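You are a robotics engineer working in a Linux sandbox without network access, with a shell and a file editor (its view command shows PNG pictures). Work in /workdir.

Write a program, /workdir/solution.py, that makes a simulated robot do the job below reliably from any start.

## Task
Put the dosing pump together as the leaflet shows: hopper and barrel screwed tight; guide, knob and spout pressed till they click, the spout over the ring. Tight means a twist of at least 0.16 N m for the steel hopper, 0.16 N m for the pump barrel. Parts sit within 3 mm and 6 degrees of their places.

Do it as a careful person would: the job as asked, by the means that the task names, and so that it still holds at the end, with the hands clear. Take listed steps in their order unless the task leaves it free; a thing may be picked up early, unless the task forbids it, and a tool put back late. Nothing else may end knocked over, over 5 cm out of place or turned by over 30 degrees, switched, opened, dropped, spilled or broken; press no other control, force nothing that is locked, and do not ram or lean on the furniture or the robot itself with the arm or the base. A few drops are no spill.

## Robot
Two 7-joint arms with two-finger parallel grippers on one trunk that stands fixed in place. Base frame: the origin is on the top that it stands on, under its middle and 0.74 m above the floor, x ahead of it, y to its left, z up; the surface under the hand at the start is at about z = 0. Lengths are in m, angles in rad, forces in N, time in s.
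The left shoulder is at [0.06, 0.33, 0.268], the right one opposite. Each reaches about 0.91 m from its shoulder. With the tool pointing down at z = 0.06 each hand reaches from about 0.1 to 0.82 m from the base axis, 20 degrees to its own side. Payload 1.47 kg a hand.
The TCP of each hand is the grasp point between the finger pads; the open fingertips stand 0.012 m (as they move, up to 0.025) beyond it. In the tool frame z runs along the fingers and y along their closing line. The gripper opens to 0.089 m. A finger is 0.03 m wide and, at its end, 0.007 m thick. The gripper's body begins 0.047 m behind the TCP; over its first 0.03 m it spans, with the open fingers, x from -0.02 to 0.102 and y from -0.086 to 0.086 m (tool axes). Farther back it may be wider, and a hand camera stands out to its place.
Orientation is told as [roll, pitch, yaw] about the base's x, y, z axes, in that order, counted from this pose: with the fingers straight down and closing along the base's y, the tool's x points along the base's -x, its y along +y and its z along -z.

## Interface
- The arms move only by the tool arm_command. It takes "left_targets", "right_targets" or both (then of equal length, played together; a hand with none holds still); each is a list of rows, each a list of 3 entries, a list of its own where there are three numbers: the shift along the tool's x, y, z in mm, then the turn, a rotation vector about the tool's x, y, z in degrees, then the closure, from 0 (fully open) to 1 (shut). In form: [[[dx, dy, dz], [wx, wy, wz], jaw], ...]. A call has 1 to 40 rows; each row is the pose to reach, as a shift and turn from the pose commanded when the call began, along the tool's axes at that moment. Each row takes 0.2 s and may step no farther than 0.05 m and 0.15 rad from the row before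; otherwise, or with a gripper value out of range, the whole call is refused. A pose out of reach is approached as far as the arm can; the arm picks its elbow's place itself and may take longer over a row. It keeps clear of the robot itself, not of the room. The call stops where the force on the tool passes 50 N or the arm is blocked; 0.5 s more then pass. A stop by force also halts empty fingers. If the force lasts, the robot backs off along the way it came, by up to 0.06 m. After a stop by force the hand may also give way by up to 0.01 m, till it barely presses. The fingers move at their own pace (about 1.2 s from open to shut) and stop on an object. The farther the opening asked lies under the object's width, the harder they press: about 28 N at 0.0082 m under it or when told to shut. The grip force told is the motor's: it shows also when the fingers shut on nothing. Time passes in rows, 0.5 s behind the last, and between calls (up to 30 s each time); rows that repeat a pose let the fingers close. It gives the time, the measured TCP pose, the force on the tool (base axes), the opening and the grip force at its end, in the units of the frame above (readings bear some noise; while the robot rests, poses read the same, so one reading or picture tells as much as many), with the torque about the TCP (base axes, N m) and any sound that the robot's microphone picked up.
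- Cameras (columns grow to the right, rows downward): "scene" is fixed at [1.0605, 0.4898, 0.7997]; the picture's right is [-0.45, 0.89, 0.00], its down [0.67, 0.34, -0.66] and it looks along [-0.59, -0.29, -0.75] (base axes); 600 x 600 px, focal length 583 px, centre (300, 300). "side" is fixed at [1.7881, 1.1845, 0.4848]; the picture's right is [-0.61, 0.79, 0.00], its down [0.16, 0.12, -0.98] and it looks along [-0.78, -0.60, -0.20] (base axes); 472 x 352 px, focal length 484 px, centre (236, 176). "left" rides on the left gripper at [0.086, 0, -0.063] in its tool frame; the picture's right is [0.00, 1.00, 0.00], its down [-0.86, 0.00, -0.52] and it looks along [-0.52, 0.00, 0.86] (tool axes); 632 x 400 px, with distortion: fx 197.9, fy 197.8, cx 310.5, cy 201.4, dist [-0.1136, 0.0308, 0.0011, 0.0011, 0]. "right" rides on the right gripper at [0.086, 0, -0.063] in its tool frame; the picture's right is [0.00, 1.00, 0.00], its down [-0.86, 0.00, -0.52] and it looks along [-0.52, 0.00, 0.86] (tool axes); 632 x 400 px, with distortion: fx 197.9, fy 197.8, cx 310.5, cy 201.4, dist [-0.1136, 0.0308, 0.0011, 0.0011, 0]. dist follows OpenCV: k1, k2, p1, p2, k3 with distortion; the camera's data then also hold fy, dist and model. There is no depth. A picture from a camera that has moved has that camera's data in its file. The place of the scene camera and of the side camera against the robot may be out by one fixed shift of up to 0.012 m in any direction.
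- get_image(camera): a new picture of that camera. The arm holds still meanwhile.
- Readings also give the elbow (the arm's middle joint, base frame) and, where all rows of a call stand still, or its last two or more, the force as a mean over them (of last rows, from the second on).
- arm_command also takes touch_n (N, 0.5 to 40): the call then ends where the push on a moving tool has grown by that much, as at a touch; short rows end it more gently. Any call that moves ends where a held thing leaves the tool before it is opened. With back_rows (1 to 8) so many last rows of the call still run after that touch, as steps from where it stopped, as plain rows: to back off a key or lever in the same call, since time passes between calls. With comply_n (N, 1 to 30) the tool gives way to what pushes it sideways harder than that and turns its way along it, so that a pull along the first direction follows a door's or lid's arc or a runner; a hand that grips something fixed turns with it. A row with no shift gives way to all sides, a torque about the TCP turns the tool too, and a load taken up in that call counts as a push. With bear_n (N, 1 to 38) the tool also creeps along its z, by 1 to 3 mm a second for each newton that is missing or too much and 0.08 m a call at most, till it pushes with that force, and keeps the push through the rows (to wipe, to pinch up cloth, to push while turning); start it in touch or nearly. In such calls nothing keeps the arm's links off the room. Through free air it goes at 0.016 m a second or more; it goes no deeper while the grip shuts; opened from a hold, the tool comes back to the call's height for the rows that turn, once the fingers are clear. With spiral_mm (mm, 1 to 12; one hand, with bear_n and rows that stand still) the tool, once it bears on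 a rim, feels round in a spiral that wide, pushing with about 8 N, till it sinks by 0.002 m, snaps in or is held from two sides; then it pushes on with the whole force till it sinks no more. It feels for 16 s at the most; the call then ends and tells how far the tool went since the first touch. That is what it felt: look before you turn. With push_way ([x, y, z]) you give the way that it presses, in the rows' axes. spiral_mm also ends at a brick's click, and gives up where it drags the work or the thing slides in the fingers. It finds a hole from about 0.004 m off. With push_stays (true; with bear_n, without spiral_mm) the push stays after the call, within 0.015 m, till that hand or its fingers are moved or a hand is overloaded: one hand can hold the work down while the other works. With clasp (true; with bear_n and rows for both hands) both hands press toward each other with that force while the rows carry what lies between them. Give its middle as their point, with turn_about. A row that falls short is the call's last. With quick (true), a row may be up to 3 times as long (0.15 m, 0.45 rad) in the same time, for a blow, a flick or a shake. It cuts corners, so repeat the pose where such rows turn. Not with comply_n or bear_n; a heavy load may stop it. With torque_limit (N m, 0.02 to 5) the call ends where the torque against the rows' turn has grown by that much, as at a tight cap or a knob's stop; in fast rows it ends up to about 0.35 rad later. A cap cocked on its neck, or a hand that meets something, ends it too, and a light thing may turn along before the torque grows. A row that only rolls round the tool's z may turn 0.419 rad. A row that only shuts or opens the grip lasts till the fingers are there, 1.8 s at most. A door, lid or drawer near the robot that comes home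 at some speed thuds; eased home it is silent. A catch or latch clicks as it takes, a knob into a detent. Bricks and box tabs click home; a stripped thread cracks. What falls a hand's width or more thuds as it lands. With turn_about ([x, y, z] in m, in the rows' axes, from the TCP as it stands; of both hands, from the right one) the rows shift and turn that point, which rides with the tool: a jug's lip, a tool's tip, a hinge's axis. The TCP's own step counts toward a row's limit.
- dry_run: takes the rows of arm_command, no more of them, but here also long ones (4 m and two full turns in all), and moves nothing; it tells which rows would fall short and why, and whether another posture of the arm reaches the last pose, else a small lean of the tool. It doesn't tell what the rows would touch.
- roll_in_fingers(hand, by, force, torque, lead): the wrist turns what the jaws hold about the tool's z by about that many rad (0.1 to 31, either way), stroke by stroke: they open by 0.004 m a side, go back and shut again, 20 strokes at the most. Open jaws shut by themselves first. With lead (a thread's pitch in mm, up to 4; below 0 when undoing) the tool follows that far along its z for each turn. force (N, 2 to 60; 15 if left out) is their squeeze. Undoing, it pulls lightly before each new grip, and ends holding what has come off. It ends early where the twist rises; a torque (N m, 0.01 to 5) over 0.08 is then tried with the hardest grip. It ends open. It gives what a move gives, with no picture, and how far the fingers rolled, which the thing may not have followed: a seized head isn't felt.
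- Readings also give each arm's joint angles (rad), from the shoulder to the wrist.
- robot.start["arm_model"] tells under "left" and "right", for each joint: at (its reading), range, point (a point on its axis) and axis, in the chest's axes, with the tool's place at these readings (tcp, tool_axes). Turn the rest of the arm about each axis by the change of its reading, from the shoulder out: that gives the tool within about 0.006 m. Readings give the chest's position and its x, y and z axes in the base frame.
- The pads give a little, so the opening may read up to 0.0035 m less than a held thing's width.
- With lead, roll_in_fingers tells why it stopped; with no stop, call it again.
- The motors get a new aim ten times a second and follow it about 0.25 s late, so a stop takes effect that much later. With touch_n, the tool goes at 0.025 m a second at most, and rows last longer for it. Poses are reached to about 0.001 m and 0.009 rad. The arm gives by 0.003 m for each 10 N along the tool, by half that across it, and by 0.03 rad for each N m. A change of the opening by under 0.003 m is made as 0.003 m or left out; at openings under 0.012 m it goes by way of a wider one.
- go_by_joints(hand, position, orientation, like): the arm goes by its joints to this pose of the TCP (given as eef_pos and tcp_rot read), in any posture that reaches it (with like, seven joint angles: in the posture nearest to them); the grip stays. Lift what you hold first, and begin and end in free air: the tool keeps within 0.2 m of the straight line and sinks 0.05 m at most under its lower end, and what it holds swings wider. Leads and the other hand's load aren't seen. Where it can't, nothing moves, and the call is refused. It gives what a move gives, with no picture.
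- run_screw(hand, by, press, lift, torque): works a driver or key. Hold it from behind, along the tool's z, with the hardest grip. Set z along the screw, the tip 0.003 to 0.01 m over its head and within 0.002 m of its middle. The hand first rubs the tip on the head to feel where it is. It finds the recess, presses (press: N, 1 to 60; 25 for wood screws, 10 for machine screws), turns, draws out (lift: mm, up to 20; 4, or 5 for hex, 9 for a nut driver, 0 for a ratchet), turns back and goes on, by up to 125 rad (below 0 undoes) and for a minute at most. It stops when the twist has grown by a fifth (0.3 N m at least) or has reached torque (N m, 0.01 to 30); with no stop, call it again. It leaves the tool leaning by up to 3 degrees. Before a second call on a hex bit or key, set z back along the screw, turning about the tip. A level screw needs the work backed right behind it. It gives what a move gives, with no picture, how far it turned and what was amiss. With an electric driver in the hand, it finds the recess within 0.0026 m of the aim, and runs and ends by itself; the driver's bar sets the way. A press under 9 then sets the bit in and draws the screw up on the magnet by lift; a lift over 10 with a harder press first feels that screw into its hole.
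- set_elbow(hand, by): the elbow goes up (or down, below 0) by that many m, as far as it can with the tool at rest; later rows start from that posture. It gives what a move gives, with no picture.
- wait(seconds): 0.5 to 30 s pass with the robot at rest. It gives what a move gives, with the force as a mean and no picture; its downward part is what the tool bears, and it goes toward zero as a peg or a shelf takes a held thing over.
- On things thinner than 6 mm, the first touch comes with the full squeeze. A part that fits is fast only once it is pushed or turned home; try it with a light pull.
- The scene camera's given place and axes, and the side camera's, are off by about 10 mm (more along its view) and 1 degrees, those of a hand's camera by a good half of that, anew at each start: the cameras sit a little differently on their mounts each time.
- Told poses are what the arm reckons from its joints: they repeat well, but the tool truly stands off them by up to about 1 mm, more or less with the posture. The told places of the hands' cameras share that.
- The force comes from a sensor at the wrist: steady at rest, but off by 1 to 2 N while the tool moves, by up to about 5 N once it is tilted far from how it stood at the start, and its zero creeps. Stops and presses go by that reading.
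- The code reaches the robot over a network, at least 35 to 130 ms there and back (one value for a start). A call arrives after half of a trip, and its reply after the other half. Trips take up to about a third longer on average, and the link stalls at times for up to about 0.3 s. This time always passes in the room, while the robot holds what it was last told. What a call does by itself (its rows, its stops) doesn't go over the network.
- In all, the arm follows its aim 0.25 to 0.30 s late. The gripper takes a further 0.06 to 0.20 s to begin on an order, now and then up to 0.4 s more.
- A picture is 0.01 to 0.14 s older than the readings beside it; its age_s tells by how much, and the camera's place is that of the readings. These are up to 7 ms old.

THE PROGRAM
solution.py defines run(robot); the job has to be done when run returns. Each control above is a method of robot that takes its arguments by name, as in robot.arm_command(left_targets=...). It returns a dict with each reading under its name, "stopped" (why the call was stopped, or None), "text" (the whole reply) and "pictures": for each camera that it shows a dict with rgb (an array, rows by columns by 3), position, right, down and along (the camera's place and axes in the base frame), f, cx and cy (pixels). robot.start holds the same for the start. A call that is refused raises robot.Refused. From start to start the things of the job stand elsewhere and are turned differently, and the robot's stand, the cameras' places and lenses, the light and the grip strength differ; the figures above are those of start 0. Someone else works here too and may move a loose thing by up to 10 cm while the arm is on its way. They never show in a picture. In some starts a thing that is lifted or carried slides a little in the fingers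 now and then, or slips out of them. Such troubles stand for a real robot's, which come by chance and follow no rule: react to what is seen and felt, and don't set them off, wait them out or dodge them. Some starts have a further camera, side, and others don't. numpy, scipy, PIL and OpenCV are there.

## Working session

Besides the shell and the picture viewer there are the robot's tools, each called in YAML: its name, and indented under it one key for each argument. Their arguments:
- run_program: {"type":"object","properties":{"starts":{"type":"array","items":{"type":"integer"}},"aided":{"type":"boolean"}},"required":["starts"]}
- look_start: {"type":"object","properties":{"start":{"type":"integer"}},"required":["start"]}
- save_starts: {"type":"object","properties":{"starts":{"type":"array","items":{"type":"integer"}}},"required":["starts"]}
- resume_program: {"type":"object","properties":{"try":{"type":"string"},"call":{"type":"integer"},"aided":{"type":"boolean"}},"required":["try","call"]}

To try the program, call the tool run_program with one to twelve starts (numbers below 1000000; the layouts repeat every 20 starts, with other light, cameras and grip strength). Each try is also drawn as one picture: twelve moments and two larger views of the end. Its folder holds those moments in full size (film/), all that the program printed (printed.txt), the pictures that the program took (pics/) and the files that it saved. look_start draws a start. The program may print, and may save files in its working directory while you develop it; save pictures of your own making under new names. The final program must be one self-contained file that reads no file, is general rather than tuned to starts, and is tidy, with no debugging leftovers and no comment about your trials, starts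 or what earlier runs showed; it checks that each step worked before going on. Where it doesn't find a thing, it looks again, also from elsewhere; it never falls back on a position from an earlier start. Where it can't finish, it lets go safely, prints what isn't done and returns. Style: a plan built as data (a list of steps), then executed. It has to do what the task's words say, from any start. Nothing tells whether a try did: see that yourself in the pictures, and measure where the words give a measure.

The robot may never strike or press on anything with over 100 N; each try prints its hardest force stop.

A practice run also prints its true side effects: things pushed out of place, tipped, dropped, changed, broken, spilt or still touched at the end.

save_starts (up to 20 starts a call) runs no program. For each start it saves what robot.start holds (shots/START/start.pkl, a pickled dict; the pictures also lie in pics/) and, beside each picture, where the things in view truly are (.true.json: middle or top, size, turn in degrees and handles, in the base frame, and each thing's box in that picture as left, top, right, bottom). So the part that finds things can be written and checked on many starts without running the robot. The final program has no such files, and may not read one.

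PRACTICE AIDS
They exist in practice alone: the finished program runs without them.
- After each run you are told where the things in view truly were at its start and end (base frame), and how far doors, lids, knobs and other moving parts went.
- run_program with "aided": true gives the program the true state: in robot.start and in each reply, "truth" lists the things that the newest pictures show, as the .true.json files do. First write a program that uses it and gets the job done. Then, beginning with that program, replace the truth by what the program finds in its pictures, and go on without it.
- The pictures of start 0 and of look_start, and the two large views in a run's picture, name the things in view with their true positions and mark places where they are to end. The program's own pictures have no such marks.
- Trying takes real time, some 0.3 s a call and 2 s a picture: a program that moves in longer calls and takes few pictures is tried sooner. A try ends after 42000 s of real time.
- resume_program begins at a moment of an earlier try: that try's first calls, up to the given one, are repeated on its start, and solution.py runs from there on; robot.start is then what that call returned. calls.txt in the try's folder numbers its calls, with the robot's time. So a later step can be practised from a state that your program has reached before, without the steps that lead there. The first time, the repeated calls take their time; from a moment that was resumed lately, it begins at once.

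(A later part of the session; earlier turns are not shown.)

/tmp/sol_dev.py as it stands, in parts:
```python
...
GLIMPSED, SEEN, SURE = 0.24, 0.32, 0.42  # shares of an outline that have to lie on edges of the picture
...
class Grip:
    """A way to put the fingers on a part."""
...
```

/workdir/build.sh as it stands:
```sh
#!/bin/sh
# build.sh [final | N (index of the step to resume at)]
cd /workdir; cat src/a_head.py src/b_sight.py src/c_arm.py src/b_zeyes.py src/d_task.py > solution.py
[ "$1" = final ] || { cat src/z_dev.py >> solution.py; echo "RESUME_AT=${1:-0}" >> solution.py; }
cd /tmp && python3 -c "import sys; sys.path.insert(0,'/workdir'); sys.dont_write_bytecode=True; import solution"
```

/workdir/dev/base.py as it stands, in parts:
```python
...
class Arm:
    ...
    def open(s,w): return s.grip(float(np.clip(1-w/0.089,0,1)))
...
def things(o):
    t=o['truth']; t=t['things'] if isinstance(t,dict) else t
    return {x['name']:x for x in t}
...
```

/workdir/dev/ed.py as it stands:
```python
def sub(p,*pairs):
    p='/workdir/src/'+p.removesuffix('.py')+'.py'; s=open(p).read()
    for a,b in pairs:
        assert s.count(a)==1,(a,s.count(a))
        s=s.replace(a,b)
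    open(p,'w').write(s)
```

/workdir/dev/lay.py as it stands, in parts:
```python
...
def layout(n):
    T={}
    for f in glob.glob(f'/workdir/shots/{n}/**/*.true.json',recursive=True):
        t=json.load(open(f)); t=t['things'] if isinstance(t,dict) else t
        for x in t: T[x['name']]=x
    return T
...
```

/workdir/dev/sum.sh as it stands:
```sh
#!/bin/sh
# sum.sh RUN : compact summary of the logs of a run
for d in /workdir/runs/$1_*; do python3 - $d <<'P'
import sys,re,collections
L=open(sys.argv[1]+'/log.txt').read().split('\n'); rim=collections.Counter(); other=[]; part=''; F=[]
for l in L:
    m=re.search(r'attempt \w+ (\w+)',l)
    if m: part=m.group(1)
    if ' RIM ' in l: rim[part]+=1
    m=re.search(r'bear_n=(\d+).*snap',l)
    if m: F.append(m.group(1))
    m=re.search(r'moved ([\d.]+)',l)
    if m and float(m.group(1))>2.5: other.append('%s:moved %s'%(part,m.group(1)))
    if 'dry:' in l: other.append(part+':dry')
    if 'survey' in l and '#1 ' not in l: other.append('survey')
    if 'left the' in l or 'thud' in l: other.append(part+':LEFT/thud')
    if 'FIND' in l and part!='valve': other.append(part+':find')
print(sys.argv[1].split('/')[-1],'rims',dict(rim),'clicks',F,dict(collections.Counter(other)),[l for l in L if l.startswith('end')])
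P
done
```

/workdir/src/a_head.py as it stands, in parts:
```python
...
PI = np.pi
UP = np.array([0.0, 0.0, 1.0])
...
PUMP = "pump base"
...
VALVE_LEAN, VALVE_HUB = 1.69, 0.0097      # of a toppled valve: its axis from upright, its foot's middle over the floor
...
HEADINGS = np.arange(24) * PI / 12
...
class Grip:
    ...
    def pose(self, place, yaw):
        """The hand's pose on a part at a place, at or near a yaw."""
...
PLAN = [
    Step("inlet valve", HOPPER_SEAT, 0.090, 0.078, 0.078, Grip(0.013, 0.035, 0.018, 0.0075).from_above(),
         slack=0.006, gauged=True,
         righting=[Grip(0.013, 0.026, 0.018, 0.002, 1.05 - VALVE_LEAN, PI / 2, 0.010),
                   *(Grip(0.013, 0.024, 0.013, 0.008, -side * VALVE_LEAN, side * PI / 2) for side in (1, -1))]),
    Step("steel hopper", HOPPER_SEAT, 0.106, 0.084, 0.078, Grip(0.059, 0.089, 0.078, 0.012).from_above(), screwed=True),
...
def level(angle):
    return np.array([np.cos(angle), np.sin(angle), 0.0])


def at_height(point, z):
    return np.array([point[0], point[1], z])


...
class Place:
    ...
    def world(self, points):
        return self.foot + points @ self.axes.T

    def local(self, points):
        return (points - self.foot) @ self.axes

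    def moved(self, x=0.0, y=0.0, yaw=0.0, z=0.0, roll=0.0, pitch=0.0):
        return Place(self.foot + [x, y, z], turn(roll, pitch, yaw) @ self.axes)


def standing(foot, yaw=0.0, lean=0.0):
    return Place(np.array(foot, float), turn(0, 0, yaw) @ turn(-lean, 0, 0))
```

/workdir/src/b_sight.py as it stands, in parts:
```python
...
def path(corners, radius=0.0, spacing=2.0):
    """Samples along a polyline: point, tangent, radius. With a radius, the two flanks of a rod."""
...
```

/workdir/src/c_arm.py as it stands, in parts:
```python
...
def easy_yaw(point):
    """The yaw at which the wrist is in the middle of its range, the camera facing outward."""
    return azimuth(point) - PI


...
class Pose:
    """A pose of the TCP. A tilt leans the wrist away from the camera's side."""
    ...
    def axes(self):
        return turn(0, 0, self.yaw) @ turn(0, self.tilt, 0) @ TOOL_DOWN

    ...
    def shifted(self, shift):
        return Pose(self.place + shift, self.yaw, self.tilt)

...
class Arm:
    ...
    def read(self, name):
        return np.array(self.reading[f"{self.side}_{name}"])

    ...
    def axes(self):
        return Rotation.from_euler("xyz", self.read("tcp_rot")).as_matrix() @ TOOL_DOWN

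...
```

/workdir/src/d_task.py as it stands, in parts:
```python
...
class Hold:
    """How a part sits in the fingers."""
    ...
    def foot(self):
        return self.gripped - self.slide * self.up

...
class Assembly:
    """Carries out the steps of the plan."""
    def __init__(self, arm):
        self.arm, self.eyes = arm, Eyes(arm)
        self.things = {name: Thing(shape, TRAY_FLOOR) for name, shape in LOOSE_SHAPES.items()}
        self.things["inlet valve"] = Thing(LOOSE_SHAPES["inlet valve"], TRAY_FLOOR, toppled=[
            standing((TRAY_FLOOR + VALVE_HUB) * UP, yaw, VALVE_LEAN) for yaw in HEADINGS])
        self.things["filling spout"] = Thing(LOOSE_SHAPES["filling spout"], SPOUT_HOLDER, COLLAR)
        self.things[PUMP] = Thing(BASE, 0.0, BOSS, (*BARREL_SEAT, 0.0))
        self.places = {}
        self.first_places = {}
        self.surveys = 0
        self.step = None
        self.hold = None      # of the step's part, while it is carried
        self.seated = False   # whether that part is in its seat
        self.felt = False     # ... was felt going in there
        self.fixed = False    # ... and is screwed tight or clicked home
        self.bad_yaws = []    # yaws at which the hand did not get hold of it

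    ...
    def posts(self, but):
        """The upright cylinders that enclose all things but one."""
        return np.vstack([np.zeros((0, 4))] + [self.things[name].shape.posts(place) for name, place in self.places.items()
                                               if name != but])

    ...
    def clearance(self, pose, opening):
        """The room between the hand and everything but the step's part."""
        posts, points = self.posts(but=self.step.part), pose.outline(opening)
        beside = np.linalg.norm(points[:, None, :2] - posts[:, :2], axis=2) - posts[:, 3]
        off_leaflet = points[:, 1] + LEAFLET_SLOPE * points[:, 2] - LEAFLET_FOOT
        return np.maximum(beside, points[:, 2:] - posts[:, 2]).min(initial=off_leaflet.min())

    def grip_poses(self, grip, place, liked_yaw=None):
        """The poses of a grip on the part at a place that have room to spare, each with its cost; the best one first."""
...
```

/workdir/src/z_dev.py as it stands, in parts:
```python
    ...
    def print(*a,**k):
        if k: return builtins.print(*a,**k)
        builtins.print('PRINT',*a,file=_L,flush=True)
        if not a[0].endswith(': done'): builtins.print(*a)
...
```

View /workdir/runs/034_start37/film.png

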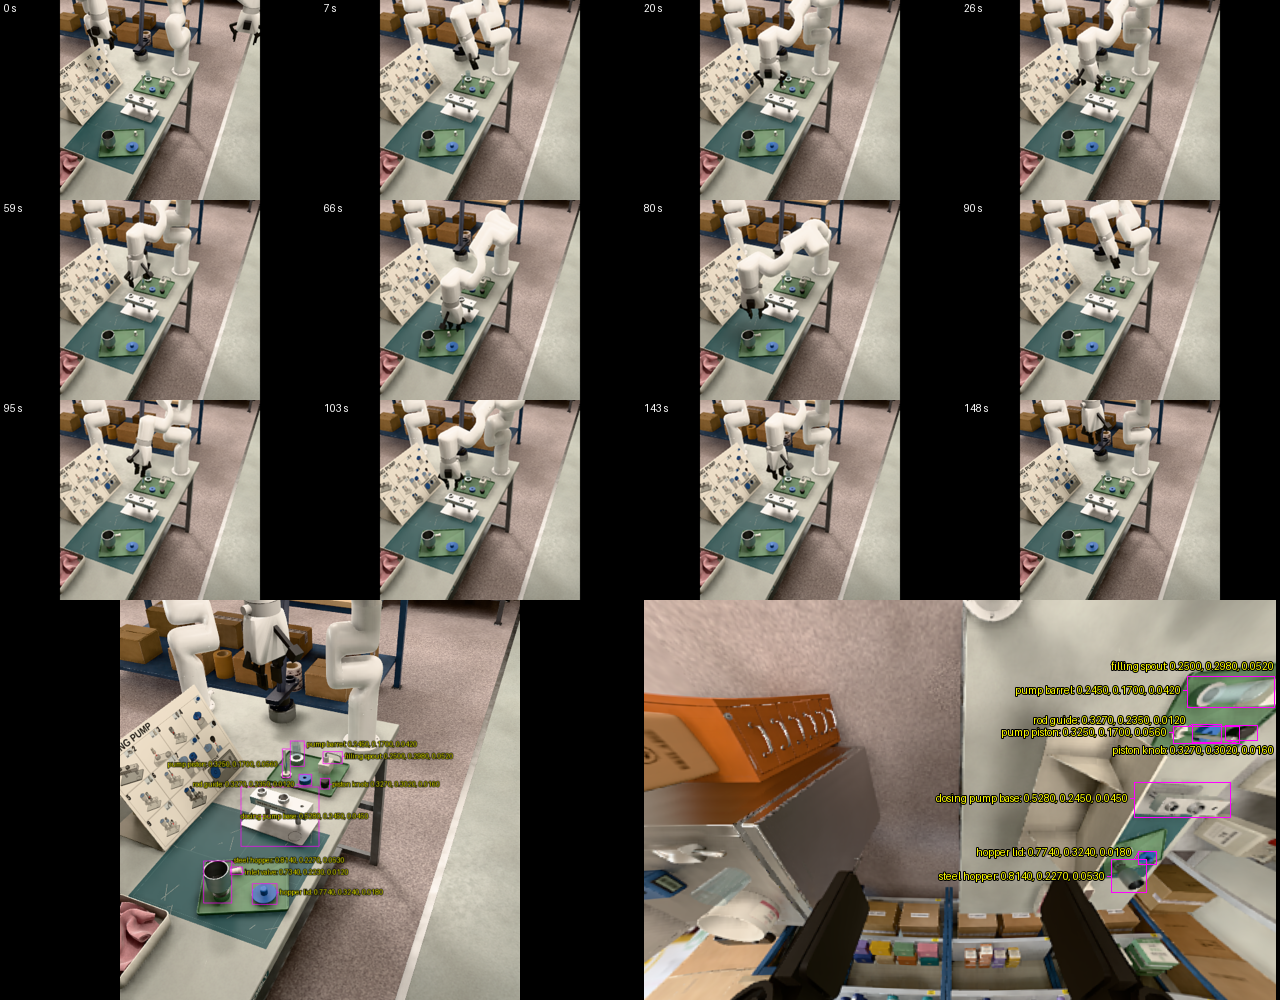

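```bash
cd /workdir; cat dev/r3.py | head -40; cat dev/lay.py | head -30
```

```text
import sys; sys.path.insert(0,'/workdir/dev'); sys.dont_write_bytecode=True
import os; os.chdir('/tmp')
exec(''.join(open('/workdir/src/'+f).read() for f in ('a_head.py','b_sight.py','c_arm.py','b_zeyes.py','d_task.py')))
from lay import layout
class A:
    aim=Pose(np.array([.4,.3,.3]),3.,0.)
    def can_go(s,*a): return True
for n in range(20):
    if n==9: continue
    T=layout(n); j=Assembly(A()); out=[]
    for name,th in j.things.items():
        t=T['dosing pump base' if name==PUMP else name]; c=np.array(t['centre'][:2]); y=np.radians(t['yaw'])
        if 'spout' in name: c=c-.023*level(y-PI/2)[:2]
        j.places[name]=standing([*c,th.z],y)
    for st in PLAN:
        j.step=st
        try:
            g,p=j.choose_grip(); sp=j.seat_poses(g)[0][1]
            out.append('%s t%.2f L%.0f/%.0f r%.0f'%(st.part.split()[1][:4],g.tilt,1000*p.leeway,1000*sp.leeway,1000*min(j.clearance(p,g.opening),j.clearance(sp,g.width+RELEASE))))
        except Trouble as e: out.append(st.part+' FAIL')
        j.add_to_pump(st)
    print(n,' | '.join(out))
import json,glob,numpy as np
def layout(n):
    T={}
    for f in glob.glob(f'/workdir/shots/{n}/**/*.true.json',recursive=True):
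        t=json.load(open(f)); t=t['things'] if isinstance(t,dict) else t
        for x in t: T[x['name']]=x
    return T
if __name__=='__main__':
  for n in range(20):
    if n==9: continue
    T=layout(n); s=T['filling spout']; b=T['dosing pump base']; l=T.get('dosing pump leaflet',{})
    y=np.radians(s['yaw']-90); f=np.array(s['centre'][:2])-.023*np.array([np.cos(y),np.sin(y)])
    by=np.radians(b['yaw']); st=np.array(b['centre'][:2])+np.array([[np.cos(by),-np.sin(by)],[np.sin(by),np.cos(by)]])@[.066,.02]
    print(n,'spout',f.round(3),'head',(s['yaw']-90)%360,'r %.3f'%np.hypot(*(f-[.06,.33])),'base',b['yaw'],'seat',st.round(3),'leaflet',l.get('centre'),l.get('yaw'))
```

```bash
cd /workdir; cat > dev/r4.py <<'E'
"""offline: which grips serve a toppled valve, over layouts and random places"""
import sys; sys.path.insert(0,'/workdir/dev'); sys.dont_write_bytecode=True
import os,collections; os.chdir('/tmp')
exec(''.join(open('/workdir/src/'+f).read() for f in ('a_head.py','b_sight.py','c_arm.py','b_zeyes.py','d_task.py')))
from lay import layout
class A:
    aim=Pose(np.array([.4,.3,.3]),3.,0.)
    def can_go(s,*a): return True
def job(n):
    T=layout(n); j=Assembly(A())
    for name,th in j.things.items():
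        t=T['dosing pump base' if name==PUMP else name]; c=np.array(t['centre'][:2]); y=np.radians(t['yaw'])
        if 'spout' in name: c=c-.023*level(y-PI/2)[:2]
        j.places[name]=standing([*c,th.z],y)
    j.step=PLAN[0]; return j,T
if __name__=='__main__':
    j,T=job(17); p=standing([.728,.2366,.0137],np.radians(-153),VALVE_LEAN)
    for g in PLAN[0].righting:
        for sw in(-PI,PI):
            q=g.pose(p,easy_yaw(p.foot)+sw); print('w%.3f tilt %.2f yaw %.2f room %.1f leeway %.1f %.1f'%(g.width,q.tilt,q.yaw,1000*j.clearance(q,g.opening),1000*q.leeway,1000*q.shifted(.06*UP).leeway))
    rng=np.random.default_rng(0); C=collections.Counter()
    for n in range(20):
        if n==9: continue
        j,T=job(n); v=j.places['inlet valve']; tr=T['washed hopper tray']; trp=standing([*tr['centre'][:2],0],np.radians(tr['yaw']))
        k=0
        while k<20:
            f=v.foot+rng.uniform(.04,.1)*level(rng.uniform(0,2*PI)); p=standing(at_height(f,.0137),rng.uniform(-PI,PI),VALVE_LEAN)
            ends=p.world(np.array([[0,0,0],[0,0,.028]])); P=j.posts('inlet valve')
            if (np.abs(trp.local(ends)[:,:2])>np.array(tr['size'][:2])/2-.015).any() or (np.linalg.norm(ends[:,None,:2]-P[:,:2],axis=2)-P[:,3]).min()<.008: continue
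            k+=1; ok=[bool(j.grip_poses(g,p)) for g in PLAN[0].righting]
            C['right' if ok[0] else 'relay%d'%ok.index(True) if any(ok) else 'none']+=1
        j.hold=Hold(np.zeros(3),PLAN[0].righting[0])
        up=sum(bool(j.grip_poses(PLAN[0].righting[0],standing(v.foot,y))) for y in HEADINGS)
        lay=[sum(bool(j.grip_poses(PLAN[0].righting[0],s.moved(*v.foot[:2]))) and bool(j.grip_poses(g,s.moved(*v.foot[:2]))) for s in j.things['inlet valve'].toppled) for g in PLAN[0].righting[1:]]
        print(n,'stand',up,'relay',lay,end=' | ')
    print(C)
E
python3 dev/r4.py
```

```text
w0.013 tilt 1.05 yaw -7.38 room -66.0 leeway -819.8 -819.8
w0.013 tilt 1.05 yaw -1.10 room -66.0 leeway -143.2 -139.7
w0.013 tilt 0.00 yaw -7.38 room -6.3 leeway -830.1 -830.1
w0.013 tilt 0.00 yaw -1.10 room -6.3 leeway 32.4 28.8
w0.013 tilt 0.00 yaw -4.24 room -6.3 leeway 32.4 28.8
w0.013 tilt 0.00 yaw 2.04 room -6.3 leeway -2111.5 -2111.5Traceback (most recent call last):
  File "/workdir/dev/r4.py", line 24, in <module>
    j,T=job(n); v=j.places['inlet valve']; tr=T['washed hopper tray']; trp=standing([*tr['centre'][:2],0],np.radians(tr['yaw']))
                                              ~^^^^^^^^^^^^^^^^^^^^^^
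KeyError: 'washed hopper tray'
```

```bash
cd /workdir; python3 - <<'E'
import sys; sys.path.insert(0,'dev'); sys.dont_write_bytecode=True
from lay import *
for n in range(20):
    if n==9: continue
    T=layout(n); t=T.get('washed hopper tray')
    if not t: print(n,None); continue
    y=np.radians(t['yaw']); R=np.array([[np.cos(y),-np.sin(y)],[np.sin(y),np.cos(y)]])
    print(n,t['centre'],t['size'],t['yaw'],[((np.array(T[k]['centre'][:2])-t['centre'][:2])@R*1000).round().tolist() for k in('inlet valve','steel hopper','hopper lid')],T['inlet valve']['yaw'])
E
```

```text
0 None
1 None
2 None
3 None
4 None
5 None
6 None
7 None
8 [0.682, 0.244, 0.006] [0.17, 0.22, 0.011] -165.0 [[45.0, -65.0], [-30.0, 56.0], [-36.0, -49.0]] -165.0
10 None
11 None
12 None
13 None
14 None
15 None
16 None
17 None
18 None
19 None
```

```bash
cd /workdir; python3 - <<'E'
s=open('dev/r4.py').read()
s=s.replace("tr=T['washed hopper tray']; trp=standing([*tr['centre'][:2],0],np.radians(tr['yaw']))","tr={'size':[.17,.22]}; trp=standing(v.world(np.array([-.045,.065,0])),v.yaw)")
open('dev/r4.py','w').write(s)
E
python3 dev/r4.py | tail -1
cat > /tmp/e.py <<'E'
import sys; sys.path.insert(0,'/workdir/dev'); sys.dont_write_bytecode=True
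from ed import sub
sub('a_head',('''                   *(Grip(0.013, 0.024, 0.013, 0.008, -side * VALVE_LEAN, side * PI / 2) for side in (1, -1))]),''',
'''                   *(Grip(0.013, 0.024, 0.013, 0.008, -side * VALVE_LEAN, side * PI / 2) for side in (1, -1)),
                   *(Grip(0.028, 0.040, 0.014, 0.005, 0.0, facing) for facing in (0.0, PI))]),'''))
E
python3 /tmp/e.py; python3 dev/r4.py
```

```text
0 stand 12 relay [10, 10] | 1 stand 13 relay [8, 8] | 2 stand 13 relay [6, 6] | 3 stand 11 relay [8, 8] | 4 stand 12 relay [10, 10] | 5 stand 12 relay [6, 6] | 6 stand 6 relay [4, 4] | 7 stand 12 relay [9, 9] | 8 stand 13 relay [7, 7] | 10 stand 12 relay [10, 10] | 11 stand 14 relay [6, 6] | 12 stand 12 relay [11, 11] | 13 stand 12 relay [7, 7] | 14 stand 14 relay [7, 7] | 15 stand 13 relay [8, 8] | 16 stand 13 relay [9, 9] | 17 stand 15 relay [6, 6] | 18 stand 15 relay [9, 9] | 19 stand 11 relay [7, 7] | Counter({'none': 169, 'right': 105, 'relay1': 98, 'relay2': 8})
w0.013 tilt 1.05 yaw -7.38 room -66.0 leeway -819.8 -819.8
w0.013 tilt 1.05 yaw -1.10 room -66.0 leeway -143.2 -139.7
w0.013 tilt 0.00 yaw -7.38 room -6.3 leeway -830.1 -830.1
w0.013 tilt 0.00 yaw -1.10 room -6.3 leeway 32.4 28.8
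w0.013 tilt 0.00 yaw -4.24 room -6.3 leeway 32.4 28.8
w0.013 tilt 0.00 yaw 2.04 room -6.3 leeway -2111.5 -2111.5
w0.028 tilt 0.00 yaw -8.95 room -17.2 leeway -2414.7 -2414.7
w0.028 tilt 0.00 yaw -2.67 room -17.2 leeway 39.3 35.3
w0.028 tilt 0.00 yaw -5.81 room 24.8 leeway 39.3 35.3
w0.028 tilt 0.00 yaw 0.47 room 24.8 leeway -526.9 -526.9
0 stand 12 relay [10, 10, 10, 10] | 1 stand 13 relay [8, 8, 7, 8] | 2 stand 13 relay [6, 6, 6, 6] | 3 stand 11 relay [8, 8, 8, 8] | 4 stand 12 relay [10, 10, 9, 10] | 5 stand 12 relay [6, 6, 6, 6] | 6 stand 6 relay [4, 4, 0, 4] | 7 stand 12 relay [9, 9, 8, 9] | 8 stand 13 relay [7, 7, 4, 7] | 10 stand 12 relay [10, 10, 9, 10] | 11 stand 14 relay [6, 6, 6, 6] | 12 stand 12 relay [11, 11, 11, 11] | 13 stand 12 relay [7, 7, 7, 7] | 14 stand 14 relay [7, 7, 7, 7] | 15 stand 13 relay [8, 8, 8, 8] | 16 stand 13 relay [9, 9, 8, 9] | 17 stand 15 relay [6, 6, 6, 6] | 18 stand 15 relay [9, 9, 8, 9] | 19 stand 11 relay [7, 7, 7, 7] | Counter({'right': 105, 'none': 101, 'relay1': 98, 'relay3': 44, 'relay4': 24, 'relay2': 8})
```

```bash
cd /workdir; sed -i 's/f=v.foot+rng.uniform(.04,.1)\*level(rng.uniform(0,2\*PI)); p=standing(at_height(f,.0137),rng.uniform(-PI,PI),VALVE_LEAN)/a=rng.uniform(0,2*PI); f=v.foot+rng.uniform(.04,.1)*level(a); p=standing(at_height(f,.0137),a-PI\/2,VALVE_LEAN)/; s/<.008: continue/<.015: continue/' dev/r4.py; python3 dev/r4.py | tail -1 | grep -o "Counter.*"; ./build.sh 0
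```

```text
Counter({'relay1': 156, 'relay4': 107, 'none': 92, 'relay3': 25})
```

resume_program:
  try: "029_start37"
  call: 32
  aided: true

```text
start 37: the program ran to its end; ended at 897 s after 481 calls; force stops 0; side effects: none; picture: runs/035_start37/film.png
truly, at the start (base frame, m): dosing pump base middle [0.528, 0.245, 0.045], turned 87.0 degrees; inlet valve middle [0.695, 0.303, 0.018], turned -155.0 degrees; pump piston middle [0.325, 0.17, 0.056], turned 180.0 degrees; hopper lid middle [0.774, 0.324, 0.018], turned -155.0 degrees; steel hopper middle [0.814, 0.227, 0.053], turned -155.0 degrees; pump barrel middle [0.245, 0.17, 0.042], turned 180.0 degrees; rod guide middle [0.327, 0.235, 0.012], turned 180.0 degrees; piston knob middle [0.327, 0.302, 0.016], turned 180.0 degrees; filling spout middle [0.25, 0.298, 0.052], turned 180.0 degrees; dosing pump leaflet middle [0.526, -0.082, 0.133], turned 177.0 degrees; washed pump tray middle [0.285, 0.23, 0.02], turned 180.0 degrees
truly, at the end (base frame, m): dosing pump base middle [0.528, 0.245, 0.045], turned 87.0 degrees; inlet valve middle [0.504, 0.184, 0.092], turned 38.0 degrees; pump piston middle [0.509, 0.254, 0.13], turned -62.0 degrees; hopper lid middle [0.505, 0.184, 0.183], turned -172.0 degrees; steel hopper middle [0.505, 0.184, 0.127], turned -157.0 degrees; pump barrel middle [0.509, 0.254, 0.116], turned -43.0 degrees; rod guide middle [0.509, 0.254, 0.152], turned -37.0 degrees; piston knob middle [0.509, 0.254, 0.186], turned -87.0 degrees; filling spout middle [0.535, 0.311, 0.091], turned 87.0 degrees; washed pump tray middle [0.285, 0.23, 0.02], turned 180.0 degrees; washed hopper tray middle [0.763, 0.264, 0.006], turned -155.0 degrees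; dosing pump leaflet middle [0.526, -0.082, 0.133], turned 177.0 degrees
inlet valve: it does not stay in one place
inlet valve: the inlet valve is not where it was
```

```bash
cd /workdir; awk '/attempt steel/{exit} NR>31' runs/035_start37/log.txt | cut -c1-200; dev/sum.sh 035; grep elbow runs/035_start37/log.txt
```

```text
    grip tilt 0.0 3.141592653589793 swivel -2.51
    elbow [0.32, 0.31, 0.41] [0.03, 0.89, 0.22, 1.07, -0.18, 1.2, -2.43]
     follow 1 [727.5, 237.2, 13.7] y-151.6 share 0.48
    spot inlet valve pic 10 moved 2.0 TRUE [734.0, 223.0] y-152.0 t97 z[1.0, 24.0]
     follow 1 [727.1, 236.8, 13.7] y-152.4 share 0.44
     follow 2 [727.2, 237.0, 13.7] y-152.1 share 0.45
    spot inlet valve pic 11 moved 1.0 TRUE [734.0, 223.0] y-152.0 t97 z[1.0, 24.0]
#27 take 
   #33 t160 touch_=6 p [733.8, 224.1, 32.0] rot [0.0, 0.0, 0.49] F [-0.7, -0.4, 0.0] Tz 0.00 w39.6   
    weight 1.90 TRUE [734.0, 224.0] y-151.0 t97 z[30.0, 53.0]
#35 set_down 
   #39 t175 touch_=3 p [728.5, 236.2, 32.0] rot [0.0, 0.0, -2.62] F [-0.7, -0.4, 0.3] Tz 0.00 w28.8 foot [728.4, 236.2, 13.6] w 13 (left hand): the force on the to 
    grip tilt 0.0 3.141592653589793 swivel 0.65
    elbow [0.25, 0.26, 0.49] [0.4, 0.55, -0.23, 1.53, 0.13, 1.08, 0.68]
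     follow 1 [732.0, 231.8, 13.7] y30.2 share 0.16
     FIND [647.4, 313.9, 13.7] y-60.4 LYING share 0.39
    spot inlet valve pic 12 moved 212.1 TRUE [729.0, 237.0] y30.0 t97 z[1.0, 23.0]
    grip tilt 0.0 3.141592653589793 swivel -1.04
    elbow [0.21, 0.34, 0.53] [0.0, 0.34, -0.12, 1.84, 0.05, 0.97, -1.2]
     follow 1 [644.8, 316.3, 13.7] y-60.7 share 0.44
    spot inlet valve pic 13 moved 3.9 TRUE [729.0, 237.0] y30.0 t97 z[1.0, 23.0]
     follow 1 [644.3, 316.3, 13.7] y-60.5 share 0.15
     FIND [605.2, 439.7, 4.0] y0.0  share 0.37
    spot inlet valve pic 14 moved 245.9 TRUE [729.0, 237.0] y30.0 t97 z[1.0, 23.0]
    grip tilt 0.0 None swivel 0.00
    elbow [0.14, 0.34, 0.56] [0.08, 0.1, -0.28, 2.16, 0.03, 0.88, -0.02]
     follow 1 [606.1, 439.7, 4.0] y0.0 share 0.23
     FIND [486.6, 419.8, 13.7] y-0.7 LYING share 0.42
    spot inlet valve pic 15 moved 226.4 TRUE [729.0, 237.0] y30.0 t97 z[1.0, 23.0]
PRINT inlet valve: it does not stay in one place
#55 recover 
#56 attempt inlet valve
    grip tilt 0.0 3.141592653589793 swivel -0.25
    elbow [0.02, 0.35, 0.56] [0.09, -0.3, -0.35, 2.57, -0.13, 0.86, -0.17]
     follow 1 [486.3, 418.4, 13.7] y0.0 share 0.26
     FIND [516.0, 426.6, 4.0] y0.0  share 0.34
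    spot inlet valve pic 16 moved 137.5 TRUE [729.0, 237.0] y30.0 t97 z[1.0, 23.0]
    grip tilt 0.0 None swivel 0.00
    elbow [0.05, 0.34, 0.56] [0.07, -0.19, -0.27, 2.48, -0.08, 0.85, 0.06]
     follow 1 [516.2, 427.2, 4.0] y0.4 share 0.22
     FIND [544.4, 427.2, 4.0] y0.0  share 0.32
PRINT inlet valve: the inlet valve is not where it was
#64 recover 
#65 attempt inlet valve
#65 survey 
     FIND [736.4, 225.4, 13.7] y31.2 LYING share 0.47
     follow 9 [813.2, 227.2, 4.0] y0.0 share 0.72
     follow 9 [773.6, 324.5, 4.0] y-0.0 share 0.68
     follow 9 [245.1, 170.1, 4.0] y0.0 share 0.58
     follow 9 [325.1, 170.1, 4.0] y0.0 share 0.68
     follow 9 [327.1, 235.2, 4.0] y0.0 share 0.84
     follow 9 [327.1, 302.2, 4.0] y0.0 share 0.75
     follow 9 [250.2, 275.0, 24.5] y179.8 share 0.66
     follow 9 [527.8, 245.1, 0.0] y86.5 share 0.61
    grip tilt -0.6399999999999999 1.5707963267948966 swivel -0.91
    elbow [0.28, 0.34, 0.47] [-0.04, 0.65, -0.09, 1.73, 1.51, 0.96, -2.23]
     follow 1 [736.0, 225.4, 13.7] y30.9 share 0.48
    spot inlet valve pic 27 moved 0.9 TRUE [729.0, 237.0] y30.0 t97 z[1.0, 23.0]
     follow 1 [735.6, 225.7, 13.7] y30.4 share 0.49
     follow 2 [735.7, 225.6, 13.7] y30.5 share 0.50
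    spot inlet valve pic 28 moved 0.8 TRUE [729.0, 237.0] y30.0 t97 z[1.0, 23.0]
#90 take 
   #96 t285 touch_=6 p [717.9, 255.6, 31.0] rot [0.0, 1.05, 2.11] F [0.9, -0.4, -0.4] Tz -0.09 w25.6   
    weight 0.00 TRUE [729.0, 237.0] y31.0 t97 z[31.0, 53.0]
#98 set_down 
   #102 t299 touch_=3 p [722.0, 257.0, 37.5] rot [0.0, -0.64, -1.31] F [0.2, -0.2, 0.0] Tz -0.04 w12.8 foot [727.7, 236.4, 4.9] w 12 (left hand): the force on the to 
    dry: left hand would fall short: row 3, 4, 5, 6, 7, 8, 9 (row 3: the arm is stretched; short by 0.002 m and 0.367 rad; another posture of the arm reaches the last pose)
    grip tilt 0.0 None swivel 2.60
    elbow [0.3, 0.25, 0.42] [0.42, 0.89, -0.48, 1.13, 0.4, 1.22, 2.41]
     follow 1 [727.4, 237.1, 4.0] y-165.0 share 0.71
    spot inlet valve pic 29 moved 0.9 TRUE [728.0, 237.0] y-164.0 t0 z[4.0, 32.0]
     follow 1 [726.9, 237.2, 4.0] y-165.0 share 0.63
     follow 2 [727.2, 237.1, 4.0] y-165.0 share 0.69
    spot inlet valve pic 30 moved 0.2 TRUE [728.0, 237.0] y-164.0 t0 z[4.0, 32.0]
#111 take 
   #114 t313 touch_=6 p [727.3, 236.8, 39.6] rot [0.0, 0.0, -0.68] F [-0.6, -0.2, 0.2] Tz 0.01 w34.4   
    weight 0.10 TRUE [728.0, 236.0] y-164.0 t0 z[35.0, 63.0]
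#116 carry 
     follow 1 [527.5, 245.8, 0.0] y86.5 share 0.48
    spot pump base pic 31 moved 0.8 TRUE [528.0, 245.0] y87.0 t0 z[0.0, 90.0]
     follow 1 [527.3, 245.3, 0.0] y86.6 share 0.66
     follow 2 [527.4, 245.4, 0.0] y86.6 share 0.56
    spot pump base pic 32 moved 0.5 TRUE [528.0, 245.0] y87.0 t0 z[0.0, 90.0]
#123 lower 
   #125 t333 touch_=3 p [503.5, 184.3, 120.4] rot [-0.0, 0.0, 2.82] F [-0.1, -0.3, 0.2] Tz 0.00 w12.8 foot [503.7, 184.3, 84.9]  
   #126 t335 touch_=3 p [504.1, 184.2, 115.4] rot [-0.0, 0.0, 2.82] F [-0.6, 0.0, 0.6] Tz 0.00 w12.8 foot [504.3, 184.2, 79.9] w 5 (left hand): the force on the too 
    DOWN inlet valve [504.3, 184.2, 79.9] seat [503.7, 184.7, 78.0] TRUE [504.0, 184.0] y37.0 t0 z[80.0, 108.0]
#128 inspect 
     follow 1 [527.5, 245.1, 0.0] y86.6 share 0.66
    spot pump base pic 33 moved 0.4 TRUE [528.0, 245.0] y87.0 t0 z[0.0, 90.0]
     rise -0.4 share 0.42 TRUE [504.0, 184.0] y37.0 t0 z[78.0, 106.0]
PRINT inlet valve: done
035_start37 rims {'guide': 3, 'spout': 3} clicks ['31', '38', '25'] {'valve:moved 212.1': 1, 'valve:moved 3.9': 1, 'valve:moved 245.9': 1, 'valve:moved 226.4': 1, 'valve:moved 137.5': 1, 'survey': 1, 'valve:dry': 1, 'hopper:find': 1, 'piston:find': 1} ['end calls 481 t 897.4 cpu 190']
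    elbow [0.32, 0.31, 0.41] [0.03, 0.89, 0.22, 1.07, -0.18, 1.2, -2.43]
    elbow [0.25, 0.26, 0.49] [0.4, 0.55, -0.23, 1.53, 0.13, 1.08, 0.68]
    elbow [0.21, 0.34, 0.53] [0.0, 0.34, -0.12, 1.84, 0.05, 0.97, -1.2]
    elbow [0.14, 0.34, 0.56] [0.08, 0.1, -0.28, 2.16, 0.03, 0.88, -0.02]
    elbow [0.02, 0.35, 0.56] [0.09, -0.3, -0.35, 2.57, -0.13, 0.86, -0.17]
    elbow [0.05, 0.34, 0.56] [0.07, -0.19, -0.27, 2.48, -0.08, 0.85, 0.06]
    elbow [0.28, 0.34, 0.47] [-0.04, 0.65, -0.09, 1.73, 1.51, 0.96, -2.23]
    elbow [0.3, 0.25, 0.42] [0.42, 0.89, -0.48, 1.13, 0.4, 1.22, 2.41]
    elbow [0.26, 0.27, 0.48] [0.34, 0.63, -0.26, 1.54, 0.26, 0.6, -0.16]
    elbow [0.27, 0.32, 0.48] [0.07, 0.61, -0.08, 1.43, 0.04, 1.11, -0.03]
    elbow [-0.1, 0.4, 0.51] [0.48, -0.8, 0.23, 2.86, 0.18, 1.07, -0.16]
    elbow [-0.12, 0.41, 0.49] [0.42, -0.9, 0.11, 2.91, 0.1, 1.13, -0.1]
    elbow [-0.13, 0.39, 0.49] [0.25, -0.91, -0.15, 2.96, -0.13, 1.08, -0.72]
    elbow [-0.18, 0.37, 0.44] [0.14, -1.12, -0.05, 3.04, -0.04, 1.22, 0.03]
    elbow [-0.06, 0.37, 0.54] [0.5, -0.61, 0.4, 2.81, -0.21, 1.24, 2.31]
```

```bash
cd /workdir; cat > /tmp/e.py <<'E'
import sys; sys.path.insert(0,'/workdir/dev'); sys.dont_write_bytecode=True
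from ed import sub
sub('a_head',('''GLIMPSED, SEEN, SURE = 0.24, 0.32, 0.42  # shares of an outline that have to lie on edges of the picture
''','''GLIMPSED, SEEN, SURE, PLAIN = 0.24, 0.32, 0.42, 0.50  # shares of an outline that lie on edges of the picture
'''))
sub('b_zeyes',("< SURE + 0.05:","< PLAIN:"))
sub('d_task',('''            if share_there > max(share + 0.05, SEEN):
''','''            if share_there > max(share + 0.05, SEEN if len(views) > 1 else PLAIN):
'''),
('''        foot = arm.axes.T @ (self.places[self.step.part].foot - arm.place) * [1, 0, 1]
''','''        foot = arm.axes.T @ (self.places[self.step.part].foot - arm.place)
        foot[1] = pose.axes[:, 1] @ (self.places[self.step.part].foot - pose.place)  # the fingers have centred it
'''))
E
python3 /tmp/e.py && ./build.sh 0; python3 dev/lay.py | cut -c1-100
```

```text
0 spout [0.25  0.275] head 90.0 r 0.198 base 13.0 seat [0.577 0.209] leaflet None None
1 spout [0.25  0.275] head 90.0 r 0.198 base -104.0 seat [0.494 0.137] leaflet [0.525, -0.097, 0.133
2 spout [0.25  0.275] head 90.0 r 0.198 base 144.0 seat [0.441 0.308] leaflet [0.414, -0.06, 0.133] 
3 spout [0.25  0.275] head 90.0 r 0.198 base 80.0 seat [0.531 0.329] leaflet [0.616, -0.08, 0.133] 1
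4 spout [0.25  0.275] head 90.0 r 0.198 base 114.0 seat [0.471 0.274] leaflet [0.45, -0.075, 0.133] 
5 spout [0.249 0.258] head 93.0 r 0.202 base -111.0 seat [0.498 0.166] leaflet [0.473, -0.084, 0.133
6 spout [0.244 0.255] head 98.0 r 0.199 base -102.0 seat [0.567 0.155] leaflet [0.464, -0.112, 0.133
7 spout [0.258 0.274] head 89.0 r 0.205 base 116.0 seat [0.514 0.258] leaflet [0.4, -0.063, 0.133] 1
8 spout [0.2   0.275] head 90.0 r 0.150 base 4.0 seat [0.513 0.229] leaflet [0.564, -0.095, 0.133] 1
10 spout [0.25  0.256] head 94.0 r 0.204 base 64.0 seat [0.526 0.322] leaflet [0.555, -0.049, 0.133]
11 spout [0.246 0.262] head 95.0 r 0.198 base -69.0 seat [0.591 0.115] leaflet [0.583, -0.085, 0.133
12 spout [0.25  0.275] head 90.0 r 0.198 base -53.0 seat [0.548 0.17 ] leaflet [0.591, -0.095, 0.133
13 spout [0.261 0.27 ] head 93.0 r 0.210 base -22.0 seat [0.595 0.214] leaflet [0.643, -0.037, 0.133
14 spout [0.246 0.263] head 95.0 r 0.198 base -59.0 seat [0.568 0.149] leaflet [0.456, -0.073, 0.133
15 spout [0.25  0.275] head 90.0 r 0.198 base 55.0 seat [0.516 0.311] leaflet [0.46, -0.045, 0.133] 
16 spout [0.25  0.275] head 90.0 r 0.198 base 86.0 seat [0.541 0.239] leaflet [0.446, -0.068, 0.133]
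17 spout [0.25  0.275] head 90.0 r 0.198 base 87.0 seat [0.511 0.312] leaflet [0.526, -0.082, 0.133]
18 spout [0.25  0.275] head 90.0 r 0.198 base 91.0 seat [0.459 0.249] leaflet [0.461, -0.098, 0.133]
19 spout [0.25  0.275] head 90.0 r 0.198 base 67.0 seat [0.544 0.26 ] leaflet [0.541, -0.104, 0.133]
```

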